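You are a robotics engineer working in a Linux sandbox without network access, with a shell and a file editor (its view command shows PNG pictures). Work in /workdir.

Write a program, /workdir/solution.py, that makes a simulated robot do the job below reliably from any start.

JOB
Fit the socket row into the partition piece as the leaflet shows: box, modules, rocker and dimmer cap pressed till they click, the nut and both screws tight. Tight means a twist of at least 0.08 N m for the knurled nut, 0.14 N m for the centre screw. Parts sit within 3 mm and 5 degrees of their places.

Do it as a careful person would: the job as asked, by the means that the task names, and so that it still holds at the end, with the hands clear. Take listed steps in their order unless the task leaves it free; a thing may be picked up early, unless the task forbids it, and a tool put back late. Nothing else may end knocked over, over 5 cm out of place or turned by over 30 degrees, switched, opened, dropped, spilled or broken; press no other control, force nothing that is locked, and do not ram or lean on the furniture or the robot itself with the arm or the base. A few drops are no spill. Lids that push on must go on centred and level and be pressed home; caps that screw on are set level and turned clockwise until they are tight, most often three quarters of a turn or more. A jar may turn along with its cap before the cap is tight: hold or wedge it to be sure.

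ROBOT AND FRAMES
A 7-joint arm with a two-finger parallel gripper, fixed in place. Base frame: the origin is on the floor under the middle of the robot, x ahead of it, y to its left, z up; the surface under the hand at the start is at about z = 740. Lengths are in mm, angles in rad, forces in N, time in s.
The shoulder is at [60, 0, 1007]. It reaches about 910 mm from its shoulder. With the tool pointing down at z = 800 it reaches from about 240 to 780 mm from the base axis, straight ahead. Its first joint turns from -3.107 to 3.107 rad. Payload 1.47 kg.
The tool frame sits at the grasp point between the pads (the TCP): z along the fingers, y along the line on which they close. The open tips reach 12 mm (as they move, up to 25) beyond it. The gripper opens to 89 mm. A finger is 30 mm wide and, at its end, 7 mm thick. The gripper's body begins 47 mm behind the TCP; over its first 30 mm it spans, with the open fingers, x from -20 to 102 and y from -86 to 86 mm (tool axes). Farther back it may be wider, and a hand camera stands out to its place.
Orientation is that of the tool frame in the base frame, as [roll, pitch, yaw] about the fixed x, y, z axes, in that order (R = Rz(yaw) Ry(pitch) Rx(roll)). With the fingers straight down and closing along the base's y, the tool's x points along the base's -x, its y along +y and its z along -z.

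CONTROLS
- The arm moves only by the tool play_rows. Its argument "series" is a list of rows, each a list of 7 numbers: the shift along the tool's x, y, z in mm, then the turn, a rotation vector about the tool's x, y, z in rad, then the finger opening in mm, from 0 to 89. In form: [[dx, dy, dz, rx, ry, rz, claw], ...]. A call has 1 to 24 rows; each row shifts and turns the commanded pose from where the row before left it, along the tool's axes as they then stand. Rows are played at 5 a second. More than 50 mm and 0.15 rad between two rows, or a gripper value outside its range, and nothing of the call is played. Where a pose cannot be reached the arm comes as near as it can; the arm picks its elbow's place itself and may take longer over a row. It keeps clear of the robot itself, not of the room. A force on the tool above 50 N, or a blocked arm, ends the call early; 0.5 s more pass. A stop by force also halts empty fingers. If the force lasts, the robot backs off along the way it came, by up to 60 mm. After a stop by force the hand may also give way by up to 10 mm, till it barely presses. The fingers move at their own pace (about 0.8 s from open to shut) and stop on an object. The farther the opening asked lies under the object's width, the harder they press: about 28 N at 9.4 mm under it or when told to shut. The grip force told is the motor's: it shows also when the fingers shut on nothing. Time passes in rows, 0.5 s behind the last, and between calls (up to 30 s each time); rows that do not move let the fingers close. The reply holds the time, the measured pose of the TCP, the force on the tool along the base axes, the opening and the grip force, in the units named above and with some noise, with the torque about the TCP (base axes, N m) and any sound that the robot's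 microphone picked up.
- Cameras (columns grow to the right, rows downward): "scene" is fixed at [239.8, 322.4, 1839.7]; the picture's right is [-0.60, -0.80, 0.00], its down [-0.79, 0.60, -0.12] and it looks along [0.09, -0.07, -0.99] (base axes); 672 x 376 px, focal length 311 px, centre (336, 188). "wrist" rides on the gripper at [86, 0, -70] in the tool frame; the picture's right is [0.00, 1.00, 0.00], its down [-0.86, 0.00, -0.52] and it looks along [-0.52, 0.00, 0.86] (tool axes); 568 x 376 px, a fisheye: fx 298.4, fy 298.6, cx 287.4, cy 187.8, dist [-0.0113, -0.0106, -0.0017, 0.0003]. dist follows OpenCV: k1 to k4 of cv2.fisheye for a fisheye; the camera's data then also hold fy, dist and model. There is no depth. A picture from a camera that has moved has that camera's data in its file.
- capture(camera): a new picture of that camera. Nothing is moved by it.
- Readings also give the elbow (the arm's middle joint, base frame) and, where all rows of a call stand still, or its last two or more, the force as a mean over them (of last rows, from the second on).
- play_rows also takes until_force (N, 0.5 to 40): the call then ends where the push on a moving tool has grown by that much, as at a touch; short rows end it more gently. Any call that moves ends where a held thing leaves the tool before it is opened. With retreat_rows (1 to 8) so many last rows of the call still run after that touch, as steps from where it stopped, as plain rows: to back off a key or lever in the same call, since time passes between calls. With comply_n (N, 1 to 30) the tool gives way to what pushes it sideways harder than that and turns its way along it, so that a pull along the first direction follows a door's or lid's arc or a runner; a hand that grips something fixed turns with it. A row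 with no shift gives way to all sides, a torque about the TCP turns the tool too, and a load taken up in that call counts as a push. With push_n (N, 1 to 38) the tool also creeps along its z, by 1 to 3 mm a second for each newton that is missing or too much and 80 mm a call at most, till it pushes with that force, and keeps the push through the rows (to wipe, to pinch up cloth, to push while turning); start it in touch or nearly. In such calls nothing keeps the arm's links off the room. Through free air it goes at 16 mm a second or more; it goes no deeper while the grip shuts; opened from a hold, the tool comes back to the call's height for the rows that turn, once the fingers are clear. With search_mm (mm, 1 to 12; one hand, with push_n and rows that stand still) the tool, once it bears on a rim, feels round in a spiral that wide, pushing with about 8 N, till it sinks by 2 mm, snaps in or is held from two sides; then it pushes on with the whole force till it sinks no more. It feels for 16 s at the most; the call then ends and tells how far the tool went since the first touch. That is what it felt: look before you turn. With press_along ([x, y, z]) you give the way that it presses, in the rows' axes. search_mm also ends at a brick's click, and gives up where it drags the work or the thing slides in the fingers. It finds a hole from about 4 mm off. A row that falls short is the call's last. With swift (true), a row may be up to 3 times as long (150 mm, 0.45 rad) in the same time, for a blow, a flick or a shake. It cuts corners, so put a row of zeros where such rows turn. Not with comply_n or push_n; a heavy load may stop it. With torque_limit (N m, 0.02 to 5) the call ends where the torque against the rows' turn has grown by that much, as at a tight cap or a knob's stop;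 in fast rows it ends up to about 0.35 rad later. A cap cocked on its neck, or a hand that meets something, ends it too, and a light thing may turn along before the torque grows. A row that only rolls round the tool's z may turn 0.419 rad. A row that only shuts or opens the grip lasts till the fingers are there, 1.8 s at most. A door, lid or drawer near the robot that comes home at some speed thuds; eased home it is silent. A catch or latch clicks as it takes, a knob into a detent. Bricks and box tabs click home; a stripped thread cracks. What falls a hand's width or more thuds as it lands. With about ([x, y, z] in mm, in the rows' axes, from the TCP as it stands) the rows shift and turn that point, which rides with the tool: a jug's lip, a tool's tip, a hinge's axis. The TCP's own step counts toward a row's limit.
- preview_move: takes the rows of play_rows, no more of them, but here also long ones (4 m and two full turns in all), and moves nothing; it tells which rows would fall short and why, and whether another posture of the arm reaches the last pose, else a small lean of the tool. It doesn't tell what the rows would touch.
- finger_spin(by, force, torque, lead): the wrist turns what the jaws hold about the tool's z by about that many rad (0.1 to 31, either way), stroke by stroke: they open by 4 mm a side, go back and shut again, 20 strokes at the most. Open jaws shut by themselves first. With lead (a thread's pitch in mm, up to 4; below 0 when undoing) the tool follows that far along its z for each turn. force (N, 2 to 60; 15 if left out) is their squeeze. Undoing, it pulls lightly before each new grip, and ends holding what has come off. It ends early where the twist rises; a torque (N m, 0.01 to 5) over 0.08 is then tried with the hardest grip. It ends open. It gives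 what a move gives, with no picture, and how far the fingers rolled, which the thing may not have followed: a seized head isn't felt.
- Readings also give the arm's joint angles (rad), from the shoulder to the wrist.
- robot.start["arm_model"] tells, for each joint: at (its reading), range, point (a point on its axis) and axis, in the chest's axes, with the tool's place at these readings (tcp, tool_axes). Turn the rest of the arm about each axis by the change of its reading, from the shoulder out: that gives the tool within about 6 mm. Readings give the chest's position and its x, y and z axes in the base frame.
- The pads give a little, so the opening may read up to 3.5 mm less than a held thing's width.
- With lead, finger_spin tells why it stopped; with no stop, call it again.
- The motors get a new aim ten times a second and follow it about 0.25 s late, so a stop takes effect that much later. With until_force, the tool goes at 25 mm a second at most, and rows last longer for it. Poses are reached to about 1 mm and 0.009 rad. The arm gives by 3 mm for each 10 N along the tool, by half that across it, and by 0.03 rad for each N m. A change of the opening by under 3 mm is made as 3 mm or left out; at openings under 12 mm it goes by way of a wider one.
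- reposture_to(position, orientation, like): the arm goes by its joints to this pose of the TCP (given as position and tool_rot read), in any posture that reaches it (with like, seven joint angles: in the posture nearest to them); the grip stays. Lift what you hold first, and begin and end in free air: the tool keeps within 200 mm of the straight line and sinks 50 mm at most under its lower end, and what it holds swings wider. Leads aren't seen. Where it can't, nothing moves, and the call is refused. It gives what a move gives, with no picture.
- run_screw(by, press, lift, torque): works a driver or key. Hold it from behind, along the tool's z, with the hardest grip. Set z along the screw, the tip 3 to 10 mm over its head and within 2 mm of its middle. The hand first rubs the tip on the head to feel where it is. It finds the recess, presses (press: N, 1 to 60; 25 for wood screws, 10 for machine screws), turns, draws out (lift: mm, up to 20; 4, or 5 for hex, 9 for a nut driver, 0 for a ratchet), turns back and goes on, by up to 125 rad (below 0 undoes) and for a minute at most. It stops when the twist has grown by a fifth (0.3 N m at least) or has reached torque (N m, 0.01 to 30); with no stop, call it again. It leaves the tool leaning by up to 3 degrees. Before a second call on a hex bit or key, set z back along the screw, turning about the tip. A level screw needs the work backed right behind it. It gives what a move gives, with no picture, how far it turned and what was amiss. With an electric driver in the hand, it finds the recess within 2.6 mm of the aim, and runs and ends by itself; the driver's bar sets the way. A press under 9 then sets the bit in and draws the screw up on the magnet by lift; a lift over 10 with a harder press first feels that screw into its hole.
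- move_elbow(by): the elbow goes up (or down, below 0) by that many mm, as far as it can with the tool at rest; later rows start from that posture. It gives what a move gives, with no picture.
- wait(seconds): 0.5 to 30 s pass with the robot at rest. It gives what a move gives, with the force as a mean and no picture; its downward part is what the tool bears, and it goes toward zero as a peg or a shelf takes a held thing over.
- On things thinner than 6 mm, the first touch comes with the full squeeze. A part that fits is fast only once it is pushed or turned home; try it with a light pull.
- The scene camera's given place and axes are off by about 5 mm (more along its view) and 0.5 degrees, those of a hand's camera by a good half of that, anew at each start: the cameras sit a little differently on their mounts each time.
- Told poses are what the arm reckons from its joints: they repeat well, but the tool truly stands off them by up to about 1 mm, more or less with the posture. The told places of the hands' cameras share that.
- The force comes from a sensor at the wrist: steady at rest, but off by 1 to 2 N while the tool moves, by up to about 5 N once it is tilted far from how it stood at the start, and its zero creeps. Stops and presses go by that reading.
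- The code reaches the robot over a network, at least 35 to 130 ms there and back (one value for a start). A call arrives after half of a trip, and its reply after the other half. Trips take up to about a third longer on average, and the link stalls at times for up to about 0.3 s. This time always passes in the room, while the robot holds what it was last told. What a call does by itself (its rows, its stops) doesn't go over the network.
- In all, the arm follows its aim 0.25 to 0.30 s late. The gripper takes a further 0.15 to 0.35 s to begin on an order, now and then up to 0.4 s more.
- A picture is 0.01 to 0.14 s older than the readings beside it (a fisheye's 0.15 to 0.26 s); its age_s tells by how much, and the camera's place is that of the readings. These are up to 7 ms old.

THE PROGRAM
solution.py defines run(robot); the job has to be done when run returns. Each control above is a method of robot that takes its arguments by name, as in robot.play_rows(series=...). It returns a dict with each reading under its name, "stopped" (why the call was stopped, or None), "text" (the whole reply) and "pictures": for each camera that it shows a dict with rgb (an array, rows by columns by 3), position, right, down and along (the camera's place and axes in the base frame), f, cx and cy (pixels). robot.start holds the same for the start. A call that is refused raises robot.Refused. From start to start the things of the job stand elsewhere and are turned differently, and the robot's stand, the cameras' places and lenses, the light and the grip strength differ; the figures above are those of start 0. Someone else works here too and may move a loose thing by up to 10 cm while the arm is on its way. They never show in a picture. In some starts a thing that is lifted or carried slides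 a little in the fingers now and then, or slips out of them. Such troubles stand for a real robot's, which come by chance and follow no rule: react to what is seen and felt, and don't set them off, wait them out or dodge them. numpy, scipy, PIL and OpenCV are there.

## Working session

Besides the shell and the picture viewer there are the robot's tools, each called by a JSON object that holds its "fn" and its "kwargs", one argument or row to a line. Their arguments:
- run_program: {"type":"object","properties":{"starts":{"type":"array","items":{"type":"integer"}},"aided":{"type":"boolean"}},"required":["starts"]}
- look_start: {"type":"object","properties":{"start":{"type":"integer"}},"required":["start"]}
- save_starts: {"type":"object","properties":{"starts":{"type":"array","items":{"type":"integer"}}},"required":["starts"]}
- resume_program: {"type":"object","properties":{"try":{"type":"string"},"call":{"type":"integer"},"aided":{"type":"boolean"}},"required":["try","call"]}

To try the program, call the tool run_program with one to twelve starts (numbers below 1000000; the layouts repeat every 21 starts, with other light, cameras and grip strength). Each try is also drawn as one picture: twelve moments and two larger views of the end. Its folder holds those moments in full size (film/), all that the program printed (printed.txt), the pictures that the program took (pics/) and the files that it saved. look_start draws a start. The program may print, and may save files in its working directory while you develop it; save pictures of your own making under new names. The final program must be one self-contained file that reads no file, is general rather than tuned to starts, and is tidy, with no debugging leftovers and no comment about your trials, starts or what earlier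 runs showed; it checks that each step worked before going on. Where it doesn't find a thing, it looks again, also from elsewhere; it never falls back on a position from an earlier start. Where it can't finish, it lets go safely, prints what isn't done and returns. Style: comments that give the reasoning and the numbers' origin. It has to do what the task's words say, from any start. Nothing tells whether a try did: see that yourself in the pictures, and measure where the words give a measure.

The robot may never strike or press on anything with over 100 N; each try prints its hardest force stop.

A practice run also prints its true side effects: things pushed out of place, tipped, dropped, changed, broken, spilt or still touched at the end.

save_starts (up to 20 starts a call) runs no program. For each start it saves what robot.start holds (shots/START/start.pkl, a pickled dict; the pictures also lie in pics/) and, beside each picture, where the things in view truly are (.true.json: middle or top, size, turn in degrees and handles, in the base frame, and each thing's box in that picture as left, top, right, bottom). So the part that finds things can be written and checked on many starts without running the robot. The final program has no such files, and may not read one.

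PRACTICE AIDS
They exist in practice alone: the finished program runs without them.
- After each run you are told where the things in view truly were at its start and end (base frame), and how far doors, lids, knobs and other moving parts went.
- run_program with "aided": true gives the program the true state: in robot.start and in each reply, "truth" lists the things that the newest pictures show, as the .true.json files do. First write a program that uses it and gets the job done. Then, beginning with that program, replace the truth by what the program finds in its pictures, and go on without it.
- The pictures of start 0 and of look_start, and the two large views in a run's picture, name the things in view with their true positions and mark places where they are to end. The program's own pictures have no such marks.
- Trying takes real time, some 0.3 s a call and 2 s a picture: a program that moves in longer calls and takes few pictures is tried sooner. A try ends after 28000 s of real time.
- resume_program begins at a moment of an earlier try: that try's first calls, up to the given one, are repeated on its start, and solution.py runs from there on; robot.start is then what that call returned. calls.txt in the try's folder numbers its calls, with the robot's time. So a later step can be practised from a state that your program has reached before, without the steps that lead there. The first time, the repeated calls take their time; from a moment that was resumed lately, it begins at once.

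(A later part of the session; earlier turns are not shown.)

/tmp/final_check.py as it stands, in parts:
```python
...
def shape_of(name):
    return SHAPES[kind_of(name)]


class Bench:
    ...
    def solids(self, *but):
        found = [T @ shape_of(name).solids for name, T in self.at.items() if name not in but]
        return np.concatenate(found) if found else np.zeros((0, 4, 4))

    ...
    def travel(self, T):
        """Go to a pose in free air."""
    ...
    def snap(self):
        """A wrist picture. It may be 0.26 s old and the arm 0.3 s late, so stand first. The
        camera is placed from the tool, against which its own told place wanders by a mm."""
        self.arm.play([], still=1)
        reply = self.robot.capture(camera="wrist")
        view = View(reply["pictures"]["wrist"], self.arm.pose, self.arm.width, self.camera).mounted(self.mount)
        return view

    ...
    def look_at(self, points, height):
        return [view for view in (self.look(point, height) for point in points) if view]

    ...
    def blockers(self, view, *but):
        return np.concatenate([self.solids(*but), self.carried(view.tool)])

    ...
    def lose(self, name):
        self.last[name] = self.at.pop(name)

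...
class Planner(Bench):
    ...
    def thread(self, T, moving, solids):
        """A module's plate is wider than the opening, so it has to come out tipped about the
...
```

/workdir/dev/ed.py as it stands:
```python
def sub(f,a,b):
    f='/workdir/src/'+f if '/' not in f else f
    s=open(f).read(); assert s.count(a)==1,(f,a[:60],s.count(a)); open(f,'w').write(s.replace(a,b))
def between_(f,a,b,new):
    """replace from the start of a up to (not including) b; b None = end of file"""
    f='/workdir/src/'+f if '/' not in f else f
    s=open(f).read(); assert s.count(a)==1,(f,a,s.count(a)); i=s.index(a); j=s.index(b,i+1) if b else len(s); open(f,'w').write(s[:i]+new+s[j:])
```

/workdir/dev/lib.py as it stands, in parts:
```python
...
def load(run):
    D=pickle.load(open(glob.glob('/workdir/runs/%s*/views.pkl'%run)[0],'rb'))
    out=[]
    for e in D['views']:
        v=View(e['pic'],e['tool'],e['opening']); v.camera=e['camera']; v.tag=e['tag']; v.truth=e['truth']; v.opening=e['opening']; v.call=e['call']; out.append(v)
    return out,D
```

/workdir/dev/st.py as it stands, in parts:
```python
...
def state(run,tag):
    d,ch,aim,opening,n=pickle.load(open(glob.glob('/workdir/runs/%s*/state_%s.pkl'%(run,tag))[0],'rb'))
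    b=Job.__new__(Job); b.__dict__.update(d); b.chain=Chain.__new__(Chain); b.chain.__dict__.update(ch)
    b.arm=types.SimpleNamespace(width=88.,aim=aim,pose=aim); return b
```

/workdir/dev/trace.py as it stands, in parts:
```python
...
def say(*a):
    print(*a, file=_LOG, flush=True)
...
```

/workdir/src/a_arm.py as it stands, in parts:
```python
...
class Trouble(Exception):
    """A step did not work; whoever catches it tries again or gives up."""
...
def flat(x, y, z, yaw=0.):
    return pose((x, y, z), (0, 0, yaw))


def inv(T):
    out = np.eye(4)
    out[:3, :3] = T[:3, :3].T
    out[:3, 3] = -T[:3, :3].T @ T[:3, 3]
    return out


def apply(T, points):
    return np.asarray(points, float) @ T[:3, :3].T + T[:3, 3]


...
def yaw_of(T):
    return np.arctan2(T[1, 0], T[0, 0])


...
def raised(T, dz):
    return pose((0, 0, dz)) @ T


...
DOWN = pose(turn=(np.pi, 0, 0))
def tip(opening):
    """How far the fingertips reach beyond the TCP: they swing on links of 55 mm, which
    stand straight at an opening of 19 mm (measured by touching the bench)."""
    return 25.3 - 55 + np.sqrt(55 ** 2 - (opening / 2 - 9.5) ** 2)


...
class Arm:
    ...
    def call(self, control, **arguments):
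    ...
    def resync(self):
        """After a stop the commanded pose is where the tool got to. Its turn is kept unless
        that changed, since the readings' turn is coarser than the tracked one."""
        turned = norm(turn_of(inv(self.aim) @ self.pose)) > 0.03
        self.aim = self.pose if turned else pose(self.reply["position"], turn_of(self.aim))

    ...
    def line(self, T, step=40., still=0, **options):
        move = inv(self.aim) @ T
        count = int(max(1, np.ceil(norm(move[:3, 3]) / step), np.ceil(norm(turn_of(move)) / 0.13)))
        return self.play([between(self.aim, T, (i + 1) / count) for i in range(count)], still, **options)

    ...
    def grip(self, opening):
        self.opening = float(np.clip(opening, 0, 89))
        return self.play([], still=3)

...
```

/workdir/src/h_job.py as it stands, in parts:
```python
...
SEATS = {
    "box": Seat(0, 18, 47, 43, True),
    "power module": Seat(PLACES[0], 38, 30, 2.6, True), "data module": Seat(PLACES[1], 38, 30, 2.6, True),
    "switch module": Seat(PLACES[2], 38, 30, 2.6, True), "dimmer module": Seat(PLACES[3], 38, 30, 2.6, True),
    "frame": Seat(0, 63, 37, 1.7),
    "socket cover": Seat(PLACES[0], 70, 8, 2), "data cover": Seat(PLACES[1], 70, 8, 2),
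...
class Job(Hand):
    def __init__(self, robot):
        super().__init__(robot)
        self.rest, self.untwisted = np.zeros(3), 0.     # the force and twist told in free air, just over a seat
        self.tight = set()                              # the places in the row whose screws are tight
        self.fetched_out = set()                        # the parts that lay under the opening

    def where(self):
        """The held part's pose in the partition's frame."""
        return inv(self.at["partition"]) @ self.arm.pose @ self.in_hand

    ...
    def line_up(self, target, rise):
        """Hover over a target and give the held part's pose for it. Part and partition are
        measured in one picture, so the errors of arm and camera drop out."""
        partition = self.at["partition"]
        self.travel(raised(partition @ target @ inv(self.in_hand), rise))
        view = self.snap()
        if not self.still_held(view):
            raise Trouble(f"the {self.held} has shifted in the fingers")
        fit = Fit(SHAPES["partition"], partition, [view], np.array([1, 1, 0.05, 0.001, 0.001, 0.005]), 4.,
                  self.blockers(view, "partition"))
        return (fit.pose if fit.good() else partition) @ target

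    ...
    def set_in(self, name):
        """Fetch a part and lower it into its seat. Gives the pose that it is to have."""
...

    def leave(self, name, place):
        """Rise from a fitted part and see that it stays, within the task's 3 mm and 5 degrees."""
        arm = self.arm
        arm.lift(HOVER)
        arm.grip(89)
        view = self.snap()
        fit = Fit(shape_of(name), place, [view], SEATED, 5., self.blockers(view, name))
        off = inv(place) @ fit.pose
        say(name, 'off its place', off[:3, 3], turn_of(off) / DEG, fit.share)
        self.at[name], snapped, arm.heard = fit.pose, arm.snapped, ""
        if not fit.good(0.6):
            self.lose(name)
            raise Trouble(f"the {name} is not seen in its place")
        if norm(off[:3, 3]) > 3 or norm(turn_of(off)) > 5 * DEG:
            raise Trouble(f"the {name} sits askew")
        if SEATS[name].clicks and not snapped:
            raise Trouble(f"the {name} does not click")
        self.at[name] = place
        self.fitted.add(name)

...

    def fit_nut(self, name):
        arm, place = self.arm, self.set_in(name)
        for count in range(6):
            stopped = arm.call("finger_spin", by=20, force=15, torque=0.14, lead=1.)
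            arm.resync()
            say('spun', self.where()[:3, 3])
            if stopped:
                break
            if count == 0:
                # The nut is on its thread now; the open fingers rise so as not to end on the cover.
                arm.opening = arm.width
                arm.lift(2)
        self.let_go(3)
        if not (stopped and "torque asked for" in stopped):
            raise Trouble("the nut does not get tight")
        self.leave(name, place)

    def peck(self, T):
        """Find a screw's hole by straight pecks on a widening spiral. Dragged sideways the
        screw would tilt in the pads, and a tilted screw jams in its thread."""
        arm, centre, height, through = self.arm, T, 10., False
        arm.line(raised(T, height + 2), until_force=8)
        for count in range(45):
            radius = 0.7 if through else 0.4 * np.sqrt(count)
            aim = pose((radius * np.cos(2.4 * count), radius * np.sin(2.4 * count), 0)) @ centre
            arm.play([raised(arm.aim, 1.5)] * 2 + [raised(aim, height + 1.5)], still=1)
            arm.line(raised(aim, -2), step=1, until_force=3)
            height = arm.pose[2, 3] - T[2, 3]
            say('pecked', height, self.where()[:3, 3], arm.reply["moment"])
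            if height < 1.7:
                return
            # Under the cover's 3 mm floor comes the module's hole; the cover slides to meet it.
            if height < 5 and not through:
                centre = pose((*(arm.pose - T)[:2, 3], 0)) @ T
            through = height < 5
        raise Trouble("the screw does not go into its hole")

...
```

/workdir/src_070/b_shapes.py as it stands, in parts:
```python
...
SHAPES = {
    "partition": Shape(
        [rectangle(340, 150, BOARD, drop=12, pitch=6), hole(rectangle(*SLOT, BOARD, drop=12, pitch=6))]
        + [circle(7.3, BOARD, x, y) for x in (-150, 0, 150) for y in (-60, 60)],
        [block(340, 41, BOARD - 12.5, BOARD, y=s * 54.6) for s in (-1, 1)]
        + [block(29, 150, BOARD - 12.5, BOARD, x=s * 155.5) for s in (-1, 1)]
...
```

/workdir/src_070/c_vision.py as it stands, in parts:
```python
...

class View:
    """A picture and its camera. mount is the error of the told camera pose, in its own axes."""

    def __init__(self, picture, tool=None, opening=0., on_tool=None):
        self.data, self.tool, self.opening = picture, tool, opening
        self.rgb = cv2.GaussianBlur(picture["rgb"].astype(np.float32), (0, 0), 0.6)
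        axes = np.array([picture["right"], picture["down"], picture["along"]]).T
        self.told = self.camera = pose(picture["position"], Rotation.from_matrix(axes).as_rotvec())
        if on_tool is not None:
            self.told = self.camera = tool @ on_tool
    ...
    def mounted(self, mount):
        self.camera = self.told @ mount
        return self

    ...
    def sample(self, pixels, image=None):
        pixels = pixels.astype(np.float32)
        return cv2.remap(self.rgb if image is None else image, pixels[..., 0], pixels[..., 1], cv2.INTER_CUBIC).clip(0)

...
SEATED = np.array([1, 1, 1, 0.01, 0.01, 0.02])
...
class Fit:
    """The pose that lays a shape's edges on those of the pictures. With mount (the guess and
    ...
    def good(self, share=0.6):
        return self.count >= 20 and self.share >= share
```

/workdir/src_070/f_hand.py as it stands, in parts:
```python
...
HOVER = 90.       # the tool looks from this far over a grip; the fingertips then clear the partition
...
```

```bash
cd /workdir && awk '/== saved the dimmer cover/{f=1} f' runs/070_start130/trace.txt | grep -v "   fit \|squared" | cut -c1-330 | awk '!/^  #/ || /left the tool|heard|out of reach|finger_spin|FORCE/' | head -50; grep -n "== saved" runs/070_start130/trace.txt | tail -7; grep -n "off its place" runs/070_start130/trace.txt
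```

```text
== saved the dimmer cover at call 745
grip nut heading 45.0 lean 0.000911414064484362 opening 37.0 tool [-0.    0.   25.69] 21 True cost 0.0
in hand [-0.33  0.16 25.52] [-0.05 -0.13 45.  ]
in hand [-0.47  0.11 25.57] [-0.03 -0.08 45.  ]
  #763 rows14 {'until_force': 5} t 1219.9 [574.3, 267.4, 850.6] F [0.4, -0.2, 0.2] w 20.8 28.1 j3 0.02 stopped in row 11: FORCE
landed 6.43888463042731 [106.83   0.53  85.42]
in hand [-0.39  0.17 25.63] [-0.02 -0.04 45.  ]
seated off nut [ 0.01 -0.09  6.38]
  #766 finger_spin {'by': 20, 'force': 15, 'torque': 0.14, 'lead': 1.0} t 1282.5 [573.4, 267.1, 849.6] F [0.0, -0.3, -0.2] w 31.9 0.0 j3 -0.56  | fingers rolled: 19.024 | strokes: 7
spun [106.22   0.59  84.37]
  #768 finger_spin {'by': 20, 'force': 15, 'torque': 0.14, 'lead': 1.0} t 1343.5 [572.0, 267.7, 854.8] F [0.2, -0.1, -0.1] w 31.9 0.2 j3 -0.62  | fingers rolled: 15.708 | strokes: 6
spun [105.09  -0.12  89.57]
  #769 finger_spin {'by': 20, 'force': 15, 'torque': 0.14, 'lead': 1.0} t 1404.6 [574.1, 267.2, 855.2] F [0.3, 0.0, 0.0] w 12.8 0.1 j3 -0.25  | fingers rolled: 7.086 | strokes: 7 | stopped: it turns too hard, or the strokes slip, at about 0.09 N m
spun [106.47   0.56  89.97]
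TROUBLE the nut does not get tight
== saved trouble770 at call 770
grip nut heading 135.0 lean 0.11796664736688256 opening 37.0 tool [-0.   -0.   25.69] 21 True cost 0.0
close [573.78 267.44 824.1 ] merit 0.48 share 0.91 [574.3  267.32 824.07] tilt 2
grip nut heading 105.0 lean 2.3674282890486222 opening 27.0 tool [-0.   -0.   25.69] 21 True cost 0.0
  #809 rows4  t 1490.5 [574.4, 269.4, 914.8] F [-0.1, -0.6, 1.1] w 0.0 20.3 j3 0.03 heard: pop, pop | stopped in row 4: the held thing left the tool; the commanded pose is now the measured one
TROUBLE a thing slipped out of the fingers
== saved trouble809 at call 809
close [573.41 265.4  824.1 ] merit 0.51 share 0.93 [572.56 266.04 828.08] tilt 0
grip nut heading 165.0 lean 0.4177156144758601 opening 37.0 tool [-0.   -0.   25.69] 21 True cost 0.0
  #846 rows4  t 1559.4 [572.3, 266.1, 910.3] F [-0.2, -0.6, 0.0] w 0.0 22.8 j3 -0.01 stopped in row 3: the held thing left the tool; the commanded pose is now the measured one
TROUBLE a thing slipped out of the fingers
== saved trouble846 at call 846
close [571.39 267.51 824.1 ] merit 0.53 share 0.94 [572.1  266.32 828.29] tilt 2
grip nut heading 29.999999999999996 lean 2.2418516106659796 opening 37.0 tool [-0.    0.   25.69] 21 True cost 0.0
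  #883 rows4  t 1631.2 [571.5, 267.2, 911.0] F [0.1, -0.4, 0.1] w 0.0 22.2 j3 0.02 stopped in row 3: the held thing left the tool; the commanded pose is now the measured one
TROUBLE a thing slipped out of the fingers
== saved trouble883 at call 883
1119:== saved tightening the screws at call 646
1226:== saved the rocker at call 709
1305:== saved the dimmer cover at call 745
1383:== saved trouble770 at call 770
1429:== saved trouble809 at call 809
1471:== saved trouble846 at call 846
1513:== saved trouble883 at call 883
218:box off its place [-0.04 -0.57  0.15] [-0.06 -0.12  0.13] 0.9850746268656716
284:power module off its place [-0.09 -0.14 -0.41] [-0.28  0.21 -0.29] 0.9939393939393939
413:data module off its place [0.67 0.08 0.66] [ 0.04 -0.24 -0.46] 0.8926553672316384
480:switch module off its place [-0.    0.1   0.63] [ 0.07 -0.2  -0.42] 0.9006211180124224
534:dimmer module off its place [0.63 0.09 0.23] [-0.05 -0.52 -0.55] 0.9328358208955224
628:frame off its place [0.51 0.41 0.44] [-0.05 -0.2  -0.06] 0.8888888888888888
693:socket cover off its place [-0.41  0.49 -0.38] [-0.05  0.26 -0.51] 0.9854014598540146
874:data cover off its place [-0.33  0.1   0.04] [0.59 0.08 0.08] 0.9
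1225:rocker off its place [-0.15  0.01 -0.57] [ 0.92 -0.03  0.2 ] 0.9555555555555556
1304:dimmer cover off its place [-0.38 -0.11 -0.45] [ 0.13 -0.01  0.01] 0.9444444444444444
```

```bash
cd /workdir && sed -n 1355,1385p runs/070_start130/trace.txt | grep -v "   fit " | cut -c1-260; echo; for r in runs/063_start12{0,1,2} runs/070_start12{7,8,9}; do grep -A7 "seated off nut" $r/trace.txt | grep "finger_spin\|spun\|seated" | sed 's/{.*}//' | cut -c1-220; done; echo; grep -h "dimmer cover off its place" runs/0[567]*/trace.txt | awk '{print $NF}' | sort -n | head -12 | xargs; sed -n 1262,1276p runs/070_start126/trace.txt | cut -c1-170; sed -n 215,245p src/b_shapes.py
```

```text
in hand [-0.47  0.11 25.57] [-0.03 -0.08 45.  ]
  #762 rows2 {'until_force': 8} t 1217.2 [574.2, 268.0, 869.4] F [0.0, -0.5, -0.1] w 20.8 28.4 j3 0.01 
  #763 rows14 {'until_force': 5} t 1219.9 [574.3, 267.4, 850.6] F [0.4, -0.2, 0.2] w 20.8 28.1 j3 0.02 stopped in row 11: FORCE
landed 6.43888463042731 [106.83   0.53  85.42]
  #764 rows1  t 1220.8 [574.3, 267.4, 850.6] F [0.3, -0.3, 0.1] w 20.8 27.5 j3 0.02 
  #765 capture 115 nut
in hand [-0.39  0.17 25.63] [-0.02 -0.04 45.  ]
seated off nut [ 0.01 -0.09  6.38]
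  #766 finger_spin {'by': 20, 'force': 15, 'torque': 0.14, 'lead': 1.0} t 1282.5 [573.4, 267.1, 849.6] F [0.0, -0.3, -0.2] w 31.9 0.0 j3 -0.56  | fingers rolled: 19.024 | strokes: 7
spun [106.22   0.59  84.37]
  #767 rows1  t 1283.3 [573.8, 267.0, 852.2] F [0.4, -0.1, -0.2] w 31.9 0.1 j3 -0.56 
  #768 finger_spin {'by': 20, 'force': 15, 'torque': 0.14, 'lead': 1.0} t 1343.5 [572.0, 267.7, 854.8] F [0.2, -0.1, -0.1] w 31.9 0.2 j3 -0.62  | fingers rolled: 15.708 | strokes: 6
spun [105.09  -0.12  89.57]
  #769 finger_spin {'by': 20, 'force': 15, 'torque': 0.14, 'lead': 1.0} t 1404.6 [574.1, 267.2, 855.2] F [0.3, 0.0, 0.0] w 12.8 0.1 j3 -0.25  | fingers rolled: 7.086 | strokes: 7 | stopped: it turns too hard, or the strokes slip, at about 0.09 N m
spun [106.47   0.56  89.97]
  #770 rows3  t 1406.2 [574.1, 267.2, 855.2] F [0.3, -0.1, -0.1] w 22.1 0.0 j3 -0.25 
TROUBLE the nut does not get tight
== saved trouble770 at call 770
  #771 rows6  t 1408.0 [574.4, 266.7, 935.3] F [0.4, -0.6, -0.3] w 22.1 0.1 j3 -0.26 
grip nut heading 135.0 lean 0.11796664736688256 opening 37.0 tool [-0.   -0.   25.69] 21 True cost 0.0

seated off nut [0.63 0.13 6.86]
  #732 finger_spin  t 1177.5 [609.5, 231.8, 849.1] F [0.4, -1.0, -0.8] w 31.6 0.1 j3 -0.45  | fingers rolled: 19.024 | strokes: 7
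spun [106.29   0.1   83.53]
  #734 finger_spin  t 1238.1 [609.6, 232.3, 849.4] F [0.6, -0.9, -0.5] w 31.6 0.1 j3 -0.43  | fingers rolled: 15.708 | strokes: 6
spun [106.33   0.6   83.83]
  #735 finger_spin  t 1263.9 [609.2, 232.8, 849.3] F [0.9, -0.9, -0.6] w 29.6 0.1 j3 -0.28  | fingers rolled: 2.548 | strokes: 3 | stopped: the twist at the wrist rose to the torque asked for
spun [105.95   0.5   83.72]
seated off nut [0.09 0.3  6.51]
  #687 finger_spin  t 1142.9 [495.6, -116.6, 849.7] F [0.4, 0.2, 0.1] w 30.7 0.1 j3 -0.24  | fingers rolled: 18.326 | strokes: 7
spun [106.4    0.83  83.27]
  #689 finger_spin  t 1202.9 [495.5, -116.4, 850.6] F [0.3, 0.4, -0.2] w 29.4 0.0 j3 -0.27  | fingers rolled: 15.708 | strokes: 6
spun [106.18   1.02  84.16]
  #690 finger_spin  t 1236.1 [494.7, -116.7, 849.8] F [0.4, 0.1, 0.1] w 29.4 0.0 j3 -0.13  | fingers rolled: 3.368 | strokes: 4 | stopped: the twist at the wrist rose to the torque asked for
spun [106.24   1.01  83.37]
seated off nut [-0.02 -0.1   6.67]
  #790 finger_spin  t 1294.8 [503.7, 266.0, 849.8] F [0.7, 0.1, 0.8] w 29.7 0.1 j3 -0.19  | fingers rolled: 18.5 | strokes: 7
spun [106.25   0.23  84.74]
  #792 finger_spin  t 1356.3 [504.1, 266.1, 847.7] F [0.1, 0.2, 0.5] w 29.7 0.0 j3 -0.16  | fingers rolled: 15.708 | strokes: 6
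spun [106.15   0.49  82.64]
  #793 finger_spin  t 1388.9 [504.1, 266.3, 847.6] F [0.4, 0.2, 0.8] w 29.7 0.1 j3 0.23  | fingers rolled: 3.194 | strokes: 4 | stopped: the twist at the wrist rose to the torque asked for
spun [106.45   0.29  82.54]
seated off nut [ 0.36 -0.51  6.4 ]
  #673 finger_spin  t 1060.9 [495.2, -116.3, 849.6] F [-0.2, -0.9, -0.2] w 31.6 0.0 j3 -0.23  | fingers rolled: 18.326 | strokes: 7
spun [106.02   0.33  83.3 ]
  #675 finger_spin  t 1122.0 [494.7, -116.5, 850.2] F [-0.4, -0.8, 0.0] w 31.6 0.0 j3 -0.27  | fingers rolled: 15.708 | strokes: 6
spun [106.29  -0.01  83.9 ]
  #676 finger_spin  t 1155.7 [494.8, -116.6, 850.5] F [0.0, -1.0, -0.1] w 29.6 0.0 j3 -0.09  | fingers rolled: 3.805 | strokes: 4 | stopped: the twist at the wrist rose to the torque asked for
spun [106.67   1.51  84.21]
seated off nut [0.48 0.12 6.91]
  #736 finger_spin  t 1187.8 [495.5, -117.0, 848.3] F [-0.4, 0.0, 0.2] w 31.6 0.1 j3 -0.21  | fingers rolled: 18.326 | strokes: 7
spun [106.3   -0.02  82.96]
  #738 finger_spin  t 1249.3 [495.3, -117.5, 848.6] F [-0.4, 0.4, -0.1] w 31.6 0.1 j3 -0.28  | fingers rolled: 15.708 | strokes: 6
spun [106.53  -0.21  83.26]
  #739 finger_spin  t 1282.8 [495.4, -117.4, 848.3] F [-0.3, 0.0, 0.3] w 30.8 0.0 j3 -0.13  | fingers rolled: 3.351 | strokes: 4 | stopped: the twist at the wrist rose to the torque asked for
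spun [106.67   0.98  82.95]
seated off nut [-0.36 -0.51  6.21]
  #719 finger_spin  t 1163.0 [468.1, 302.8, 848.3] F [0.5, 0.0, -0.4] w 29.7 0.1 j3 -1.01  | fingers rolled: 19.024 | strokes: 7
spun [106.85   0.77  82.46]
  #721 finger_spin  t 1223.9 [467.8, 302.6, 847.6] F [0.6, 0.1, -0.5] w 29.7 0.1 j3 -1.01  | fingers rolled: 15.708 | strokes: 6
spun [106.54   0.57  81.76]
  #722 finger_spin  t 1249.6 [467.9, 302.8, 847.1] F [0.5, 0.0, -0.7] w 29.7 0.0 j3 -0.66  | fingers rolled: 2.548 | strokes: 3 | stopped: the twist at the wrist rose to the torque asked for
spun [106.     0.74  81.27]

0.4166666666666667 0.8055555555555556 0.8472222222222222 0.8611111111111112 0.9027777777777778 0.9027777777777778 0.9166666666666666 0.9166666666666666 0.9305555555555556 0.9305555555555556 0.9305555555555556 0.9305555555555556
   fit 332 ['dimmer cover'] [572.49 268.81 811.86] [  0.11   0.13 -45.  ] share 0.98 n 44 str 0.82
   fit 333 ['dimmer cover'] [572.63 268.65 806.72] [  0.17   0.25 -44.99] share 0.49 n 41 str 0.23
   fit 334 ['dimmer cover'] [572.55 268.72 805.04] [  0.12   0.11 -44.98] share 0.25 n 4 str 0.08
in hand [-0.24 -0.02 24.98] [ 0.02 -0.12  0.22]
seated off dimmer cover [-0.41  0.1   2.37]
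  #709 rows3  t 1099.7 [572.6, 268.6, 836.9] F [0.5, -0.1, 0.1] w 64.4 0.1 j3 -0.01 
  #710 rows3  t 1100.8 [572.6, 268.6, 927.2] F [1.2, -0.4, 0.3] w 64.4 0.2 j3 -0.01 
  #711 rows3  t 1102.6 [572.7, 268.5, 926.3] F [0.9, -0.1, -0.1] w 88.9 0.0 j3 -0.01 
  #712 rows1  t 1103.4 [572.7, 268.5, 926.3] F [1.0, -0.2, 0.0] w 88.9 0.0 j3 -0.01 
  #713 capture 101 None
   fit 335 ['dimmer cover'] [572.59 268.81 809.19] [  0.01   0.05 -45.2 ] share 0.42 n 72 str 0.30
dimmer cover off its place [-0.35 -0.19 -0.36] [-0.02  0.03 -0.19] 0.4166666666666667
TROUBLE the dimmer cover is not seen in its place
== saved trouble713 at call 713
  #714 rows1  t 1104.3 [572.5, 268.1, 939.2] F [0.6, -0.1, 0.5] w 88.9 0.0 j3 -0.01 
        15, 5.3, [rectangle(COVER, COVER, 15, drop=15), hole(circle(38.1, 15, drop=6)), circle(5.3, COVER_FLOOR),
                  circle(5, COVER_FLOOR, 9.5), circle(5, COVER_FLOOR, -9.5)],
        [block(COVER, 8, 6, 15, y=s * 23.5) for s in (-1, 1)] + [block(8, COVER, 6, 15, x=s * 23.5) for s in (-1, 1)], RED),
    "data cover": cover(
        14, 5.3, [rectangle(16.8, 53.8, 14, s * 18.3, drop=5) for s in (-1, 1)]
        + [rectangle(12, 12, 14, s * 18, pitch=2) for s in (-1, 1)] + [circle(5.3, COVER_FLOOR)],
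        [block(17.5, COVER, 6, 14, s * 18.75) for s in (-1, 1)], (-0.24, 0.43, 0.13)),
    "dimmer cover": cover(9, 10.6, [rectangle(COVER, COVER, 9, drop=9), circle(10.6, 9)], [], WHITE, turn=(0, 90)),
    "rocker": cover(13.2, 0, [rectangle(54, 54, 13.2, drop=13), stroke((-27, 0, 14), (27, 0, 14), 18)],
                    [block(54, 54, 6, 13.2)], (-0.13, 0.29, 0.1), slack=2.),
    # The cap is black but for the disc on its top; of its outline only the foot is sharp.
    "cap": Shape([circle(25.8, 22), circle(35.7, 20.5, drop=-20), circle(36.4, 0)],
                 [flat(0, 0, 0, a * DEG) @ block(35, 9.4, 0, 20.5) for a in range(0, 180, 30)] + [block(18, 18, 0, 22)],
                 (-0.03, 0.1, -0.7), circle(31, 22)[:, :3], [circle(28.5, 0), barrel(36.2, 20)], slack=1.2, turn=(0, 0)),
    "nut": Shape([circle(21, 9, drop=9), circle(12, 9)],
                 [flat(0, 0, 0, a * DEG) @ block(20.4, 5.4, 0, 9) for a in range(0, 180, 30)],
                 (0.05, -0.3, -0.1), circle(16.5, 9)[:, :3], [circle(21, 0), circle(12, 0), barrel(21, 9)], turn=(0, 0)),
    # A hand screwdriver and a wooden strip with two holes are only in the way.
    "hand driver": Shape([rectangle(62, 32, 22, x=-57), rectangle(90, 5.4, 15, x=50, pitch=5)],
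                         [block(106, 34, 0, 22, x=-53), block(100, 6, 0, 15, x=50)],
                         (-0.08, 0.23, -0.7), spots((-75, -60, -45), (-4, 4), 28), slack=2.5, turn=(0, 360)),
    "strip": Shape([rectangle(22, 90, 14), circle(5.4, 14, y=22.5), circle(5.4, 14, y=-22.5)], [block(22, 90, 0, 14)],
                   (0.07, -0.13, 0.05), spots((-4, 4), (-34, 0, 34), 14), slack=1.5),
    "screw": Shape([circle(HEAD, 0)], [SCREW_TIP @ block(4.5, 4.5, 0, SHANK), SCREW_TIP @ block(HEAD, HEAD, SHANK, SCREW)],
                   None, None),
}

# In the fingers a plain part may show no edge between its top and its near side, so its foot is
# sought too. From that close the dark line on the rocker has two edges.
HELD = {**SHAPES,
        "dimmer cover": cover(9, 10.6, [SHAPES["dimmer cover"].edges, rectangle(COVER, COVER, 0)], [], WHITE),
```

```bash
cd /workdir && sed -n 110,190p src/c_vision.py; f=$(grep -B3 "dimmer cover off its place" runs/070_start126/trace.txt | grep -o "fit [0-9]*" | tail -1 | cut -d' ' -f2); ls runs/070_start126/fit$(printf %03d $f)*; python3 -c "
import cv2,glob
cv2.imwrite('v/a.png',cv2.imread(glob.glob('runs/070_start126/fit%03d_*'%$f)[0]))"
```

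```text
        # A side face seen almost edge-on puts a second edge right next to the one sought.
        drop = shape.edges[:, 6]
        side = ((self.project(points - np.abs(drop[:, None]) * T[:3, 2]) - pixels) * normal).sum(1)
        shown &= np.where(drop < 0, side < -2, (side < 0.4) | (side > 3.5))
        if not shown.any():
            return shown, pixels[shown], normal[shown], np.zeros(0)
        pixels, along, normal = pixels[shown], along[shown], normal[shown]
        offsets = np.arange(-reach - 0.75, reach + 0.76, 0.25)
        line = pixels[:, None] + offsets[:, None] * normal[:, None]
        profile = sum(self.sample(line + k * along[:, None]) for k in (-1, 0, 1)) / 3
        slope = np.linalg.norm(profile[:, 4:] - profile[:, :-4], axis=2)
        before, here, after, offsets = slope[:, :-2], slope[:, 1:-1], slope[:, 2:], offsets[3:-3]
        # Of the peaks the nearest fairly strong one is taken, so strength counts by its root.
        merit = ((here >= before) & (here > after)) * np.sqrt(here) * np.exp(-0.5 * (offsets / reach) ** 2)
        best = np.arange(len(pixels)), merit.argmax(1)
        a, b, c = before[best], here[best], after[best]
        offset = offsets[best[1]] + 0.125 * np.clip((a - c) / np.minimum(a - 2 * b + c, -1e-6), -1, 1)
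        return shown, pixels + offset[:, None] * normal, normal, (merit[best] > 0) * b


def settle(residuals, x, spread, pixel):
    """Robust least squares: residuals in pixels, x drawn toward 0 as far as spread says."""
    for _ in range(4):
        r = residuals(x)
        J = np.stack([(residuals(x + step) - r) / 1e-3 for step in np.diag(spread * 1e-3)], 1)
        # Neighbouring samples share their errors, so four of them count as one.
        weight = 0.25 / (pixel ** 2 + r ** 2)
        x = x - spread * np.linalg.solve(J.T @ (J * weight[:, None]) + np.eye(len(x)), J.T @ (weight * r) + x / spread)
    return x


# How far a pose may be from its guess: x, y, z in mm and turns about them in rad.
LYING = np.array([15, 15, 0.7, 0.002, 0.002, 0.3])
SEATED = np.array([1, 1, 1, 0.01, 0.01, 0.02])
TUMBLED = np.array([5, 5, 8, 0.2, 0.2, 0.15])
# Between the pads, in the tool's frame: as it was gripped, after it has sagged, and after it has slid any way.
GRIPPED = np.array([1.5, 1.5, 0.4, 0.003, 0.005, 0.008])
SAGGED = np.array([0.3, 0.2, 2, 0.003, 0.02, 0.004])
SLID = np.array([2, 1, 3, 0.005, 0.05, 0.008])
MOUNT = np.array([2.5, 2.5, 5, 0.005, 0.005, 0.005])


class Fit:
    """The pose that lays a shape's edges on those of the pictures. With mount (the guess and
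    its spread) the camera's mount is fitted along with it. share is the part of the edges that
    should show and were found within a pixel; strength counts faint ones less, since grain gives them too."""

    def __init__(self, shape, guess, views, spread=LYING, reach=6., blockers=(), mount=None, about=None):
        shape = shape if upright(guess) else shape.tumbled
        about = pose(apply(guess, (0, 0, shape.height))) if about is None else about

        def place(x):
            if mount:
                self.mount = mount[0] @ pose(x[6:9], x[9:])
                for view in views:
                    view.mounted(self.mount)
            return about @ pose(x[:3], x[3:6]) @ inv(about) @ guess

        def residuals(x):
            points = apply(place(x), shape.edges[:, :3])
            return np.concatenate([((view.project(points[shown]) - pixels) * normal).sum(1)[step > 4]
                                   for view, (shown, pixels, normal, step) in zip(views, seen)])

        spread = np.r_[spread, mount[1] if mount else []]
        if shape.round and upright(guess) and spread[5] > 0.1:
            spread[5] = 1e-4        # a round part shows no turn
        x = np.zeros(len(spread))
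        for reach in (reach, max(2., reach * 0.7), max(2., reach * 0.45), 2., 1.5):
            seen = [view.edges(shape, place(x), reach, blockers) for view in views]
            x = settle(residuals, x, spread, reach / 5)
        r = np.abs(residuals(x))
        self.pose, self.count = place(x), sum(shown.sum() for shown, *_ in seen)
        self.share = (r < shape.slack).sum() / max(self.count, 1)
        worth = np.concatenate([(step / (step + 10) * view.new_at(pixels))[step > 4]
                                for view, (_, pixels, _, step) in zip(views, seen)])
        self.strength = (worth / (1 + (r / shape.slack) ** 4)).sum() / max(self.count, 1)
        trace_fit(self, shape, views, seen)

    def good(self, share=0.6):
        return self.count >= 20 and self.share >= share
runs/070_start126/fit335_dimmer_cover.jpg
```

View /workdir/v/a.png

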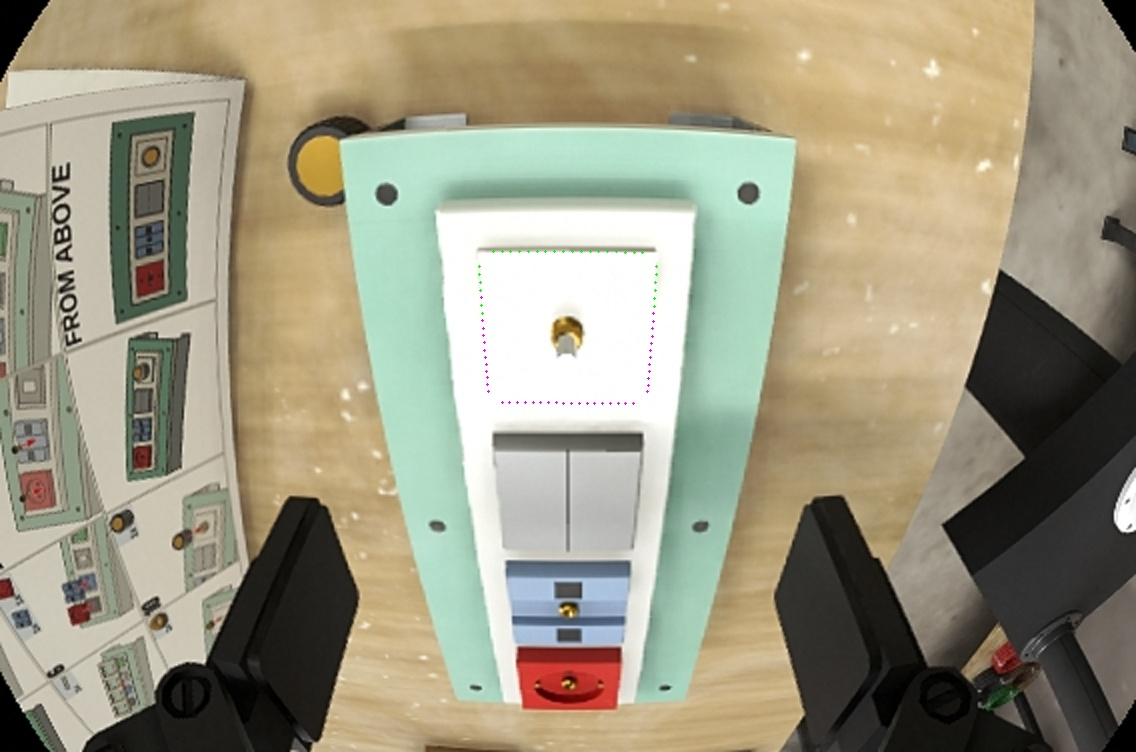

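```bash
cd /workdir && python3 - <<'E'
import sys; sys.path.insert(0,'dev')
from ed import *
sub('src/c_vision.py','''        shown &= np.where(drop < 0, side < -2, (side < 0.4) | (side > 3.5))
''','''        shown &= np.where(drop < 0, side < -2, (side < 0.4) | (side > 3.5))
        # No edge can show where the picture is burnt out on both sides of it.
        shown &= self.sample(pixels[:, None] + normal[:, None] * [[-3], [0], [3]]).min((1, 2)) < BURNT
''')
sub('src/c_vision.py','''class View:
''','''BURNT = 246       # of 255 grey levels; over this there is no room for an edge's step


class View:
''')
sub('src/h_job.py','''        self.fetched_out = set()                        # the parts that lay under the opening
''','''        self.fetched_out = set()                        # the parts that lay under the opening
        self.threaded = None                            # where the nut is to end, once it is on its thread
''')
sub('src/h_job.py','''        view = self.snap()
        fit = Fit(shape_of(name), place, [view], SEATED, 5., self.blockers(view, name))
        off = inv(place) @ fit.pose
''','''        for view in self.views_of(place):
            fit = Fit(shape_of(name), place, [view], SEATED, 5., self.blockers(view, name))
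            if fit.good():
                break
        off = inv(place) @ fit.pose
''')
sub('src/h_job.py','''        if not fit.good(0.6):
            self.lose(name)
''','''        if not fit.good():
            self.lose(name)
''')
sub('src/h_job.py','''    def leave(self, name, place):
''','''    def views_of(self, place):
        """A picture from where the hand is, then some from other sides, which glare spoils differently."""
        yield self.snap()
        for aside in ((0, -80, 0), (0, 80, 0), (-80, 0, 0), (80, 0, 0)):
            yield from self.look_at([apply(place, aside)], place[2, 3] - self.level + 230)

    def leave(self, name, place):
''')
between_('src/h_job.py','    def fit_nut(self, name):','    def peck(self, T):','''    def round_nut(self):
        """The tool's pose with the fingertips 3 mm over the cover, where the pads reach the nut at any height of its thread."""
        return raised(flat(*self.threaded[:3, 3], yaw_of(self.arm.aim)), 3 + tip(21)) @ DOWN

    def fit_nut(self, name):
        """The nut takes six turns of 1 mm. Once on its thread it is not picked up again, for that would draw the module out."""
        arm = self.arm
        if self.threaded is None:
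            self.threaded = self.set_in(name)
        else:
            arm.grip(31)
            self.travel(raised(self.round_nut(), HOVER))
            arm.line(self.round_nut(), step=5, until_force=4)
        self.at[name], self.held = self.threaded, None
        self.last.pop(name, None)
        # With each stroke the hand wanders by up to 1 mm, so it is set back after three of them.
        for _ in range(10):
            stopped = arm.call("finger_spin", by=7.8, force=15, torque=0.14, lead=1.)
            arm.resync()
            say('spun', self.where()[:3, 3])
            # The fingers end 8 mm wider than what they have turned: the nut's 21 mm, or else the bush.
            tight = "torque asked for" in (stopped or "") and arm.width > 25
            arm.grip(35)
            if tight:
                return self.leave(name, self.threaded)
            arm.line(self.round_nut(), step=2, until_force=4)
        raise Trouble("the nut does not get tight")

''')
E
cat > /tmp/a.py <<'E'
exec(open('/workdir/dev/st.py').read())
b=state('070_start126','the_rocker'); V,D=load('070_start126')
place=b.at['partition']@SEATS['dimmer cover'].pose; del b.at['dimmer cover']
print(V[101].data['rgb'][195:206:2,280:286:2].reshape(-1,3).T)
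for BURNT in (999,250,246,240):
    out=[]
    for i in range(101,103):
        v=V[i].mounted(b.mount); f=Fit(SHAPES['dimmer cover'],place,[v],SEATED,5.,b.solids()); out.append((round(f.share,2),f.count,(inv(place)@f.pose)[:3,3]))
    print(BURNT,out)
E
python3 /tmp/a.py
```

```text
[[255 255 255 255 255 255 254 255 254 253 255 254 255 255 255 253 255 255]
 [255 255 255 255 255 255 254 255 254 254 255 254 255 255 255 254 255 255]
 [255 255 255 255 255 255 254 255 254 254 255 253 255 255 255 253 255 254]]
999 [(np.float64(0.42), np.int64(72), array([-1.48,  0.49, -0.07])), (np.float64(0.55), np.int64(76), array([-1.7 , -0.04,  0.83]))]
250 [(np.float64(1.0), np.int64(26), array([-1.45,  0.48,  0.01])), (np.float64(0.89), np.int64(47), array([-1.7 , -0.04,  0.83]))]
246 [(np.float64(1.0), np.int64(23), array([-1.44,  0.43,  0.04])), (np.float64(1.0), np.int64(39), array([-1.68, -0.03,  0.84]))]
240 [(np.float64(1.0), np.int64(21), array([-1.38,  0.41,  0.22])), (np.float64(1.0), np.int64(24), array([ 0.01, -0.03,  0.87]))]
```

```bash
cd /workdir && ls && wc -l src/* && cat build.sh && cat dev/t7.py && diff -r src src_070
```

```text
build.sh
dev
mont.py
pics
runs
shots
solution.py
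src
src_045
src_047
src_049
src_053
src_055
src_056
src_060
src_063
src_070
start0
tr.sh
truth.py
v
   281 src/a_arm.py
   271 src/b_shapes.py
   194 src/c_vision.py
    56 src/d_screw.py
   199 src/d_survey.py
   372 src/e_bench.py
   299 src/f_hand.py
   234 src/g_take.py
   416 src/h_job.py
    12 src/z_run.py
  2334 total
#!/bin/bash
# build.sh main.py : development build with tracing
cd /workdir; cat src/[a-y]_*.py dev/trace.py dev/aid.py "$@" > solution.py
def go(b,first=None,last=None):
    steps=b.steps()
    if first: steps=steps[[s[0] for s in steps].index(first)+1:]
    for what,step,*a in steps:
        t=b.attempt(step,*a)
        if t: print('FAILED',what,t); return
        save(b,what)
        if what==last: return
    print('ALL DONE')
def run(robot):
  try: go(Job(robot))
  finally: dump()
diff -r src/c_vision.py src_070/c_vision.py
5,7d4
< BURNT = 246       # of 255 grey levels; over this there is no room for an edge's step
< 
< 
117,118d113
<         # No edge can show where the picture is burnt out on both sides of it.
<         shown &= self.sample(pixels[:, None] + normal[:, None] * [[-3], [0], [3]]).min((1, 2)) < BURNT
diff -r src/h_job.py src_070/h_job.py
33d32
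<         self.threaded = None                            # where the nut is to end, once it is on its thread
185,190d183
<     def views_of(self, place):
<         """A picture from where the hand is, then some from other sides, which glare spoils differently."""
<         yield self.snap()
<         for aside in ((0, -80, 0), (0, 80, 0), (-80, 0, 0), (80, 0, 0)):
<             yield from self.look_at([apply(place, aside)], place[2, 3] - self.level + 230)
< 
196,199c189,190
<         for view in self.views_of(place):
<             fit = Fit(shape_of(name), place, [view], SEATED, 5., self.blockers(view, name))
<             if fit.good():
<                 break
---
>         view = self.snap()
>         fit = Fit(shape_of(name), place, [view], SEATED, 5., self.blockers(view, name))
203c194
<         if not fit.good():
---
>         if not fit.good(0.6):
227,230d217
<     def round_nut(self):
<         """The tool's pose with the fingertips 3 mm over the cover, where the pads reach the nut at any height of its thread."""
<         return raised(flat(*self.threaded[:3, 3], yaw_of(self.arm.aim)), 3 + tip(21)) @ DOWN
< 
232,244c219,221
<         """The nut takes six turns of 1 mm. Once on its thread it is not picked up again, for that would draw the module out."""
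<         arm = self.arm
<         if self.threaded is None:
<             self.threaded = self.set_in(name)
<         else:
<             arm.grip(31)
<             self.travel(raised(self.round_nut(), HOVER))
<             arm.line(self.round_nut(), step=5, until_force=4)
<         self.at[name], self.held = self.threaded, None
<         self.last.pop(name, None)
<         # With each stroke the hand wanders by up to 1 mm, so it is set back after three of them.
<         for _ in range(10):
<             stopped = arm.call("finger_spin", by=7.8, force=15, torque=0.14, lead=1.)
---
>         arm, place = self.arm, self.set_in(name)
>         for count in range(6):
>             stopped = arm.call("finger_spin", by=20, force=15, torque=0.14, lead=1.)
247,253c224,233
<             # The fingers end 8 mm wider than what they have turned: the nut's 21 mm, or else the bush.
<             tight = "torque asked for" in (stopped or "") and arm.width > 25
<             arm.grip(35)
<             if tight:
<                 return self.leave(name, self.threaded)
<             arm.line(self.round_nut(), step=2, until_force=4)
<         raise Trouble("the nut does not get tight")
---
>             if stopped:
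>                 break
>             if count == 0:
>                 # The nut is on its thread now; the open fingers rise so as not to end on the cover.
>                 arm.opening = arm.width
>                 arm.lift(2)
>         self.let_go(3)
>         if not (stopped and "torque asked for" in stopped):
>             raise Trouble("the nut does not get tight")
>         self.leave(name, place)
```

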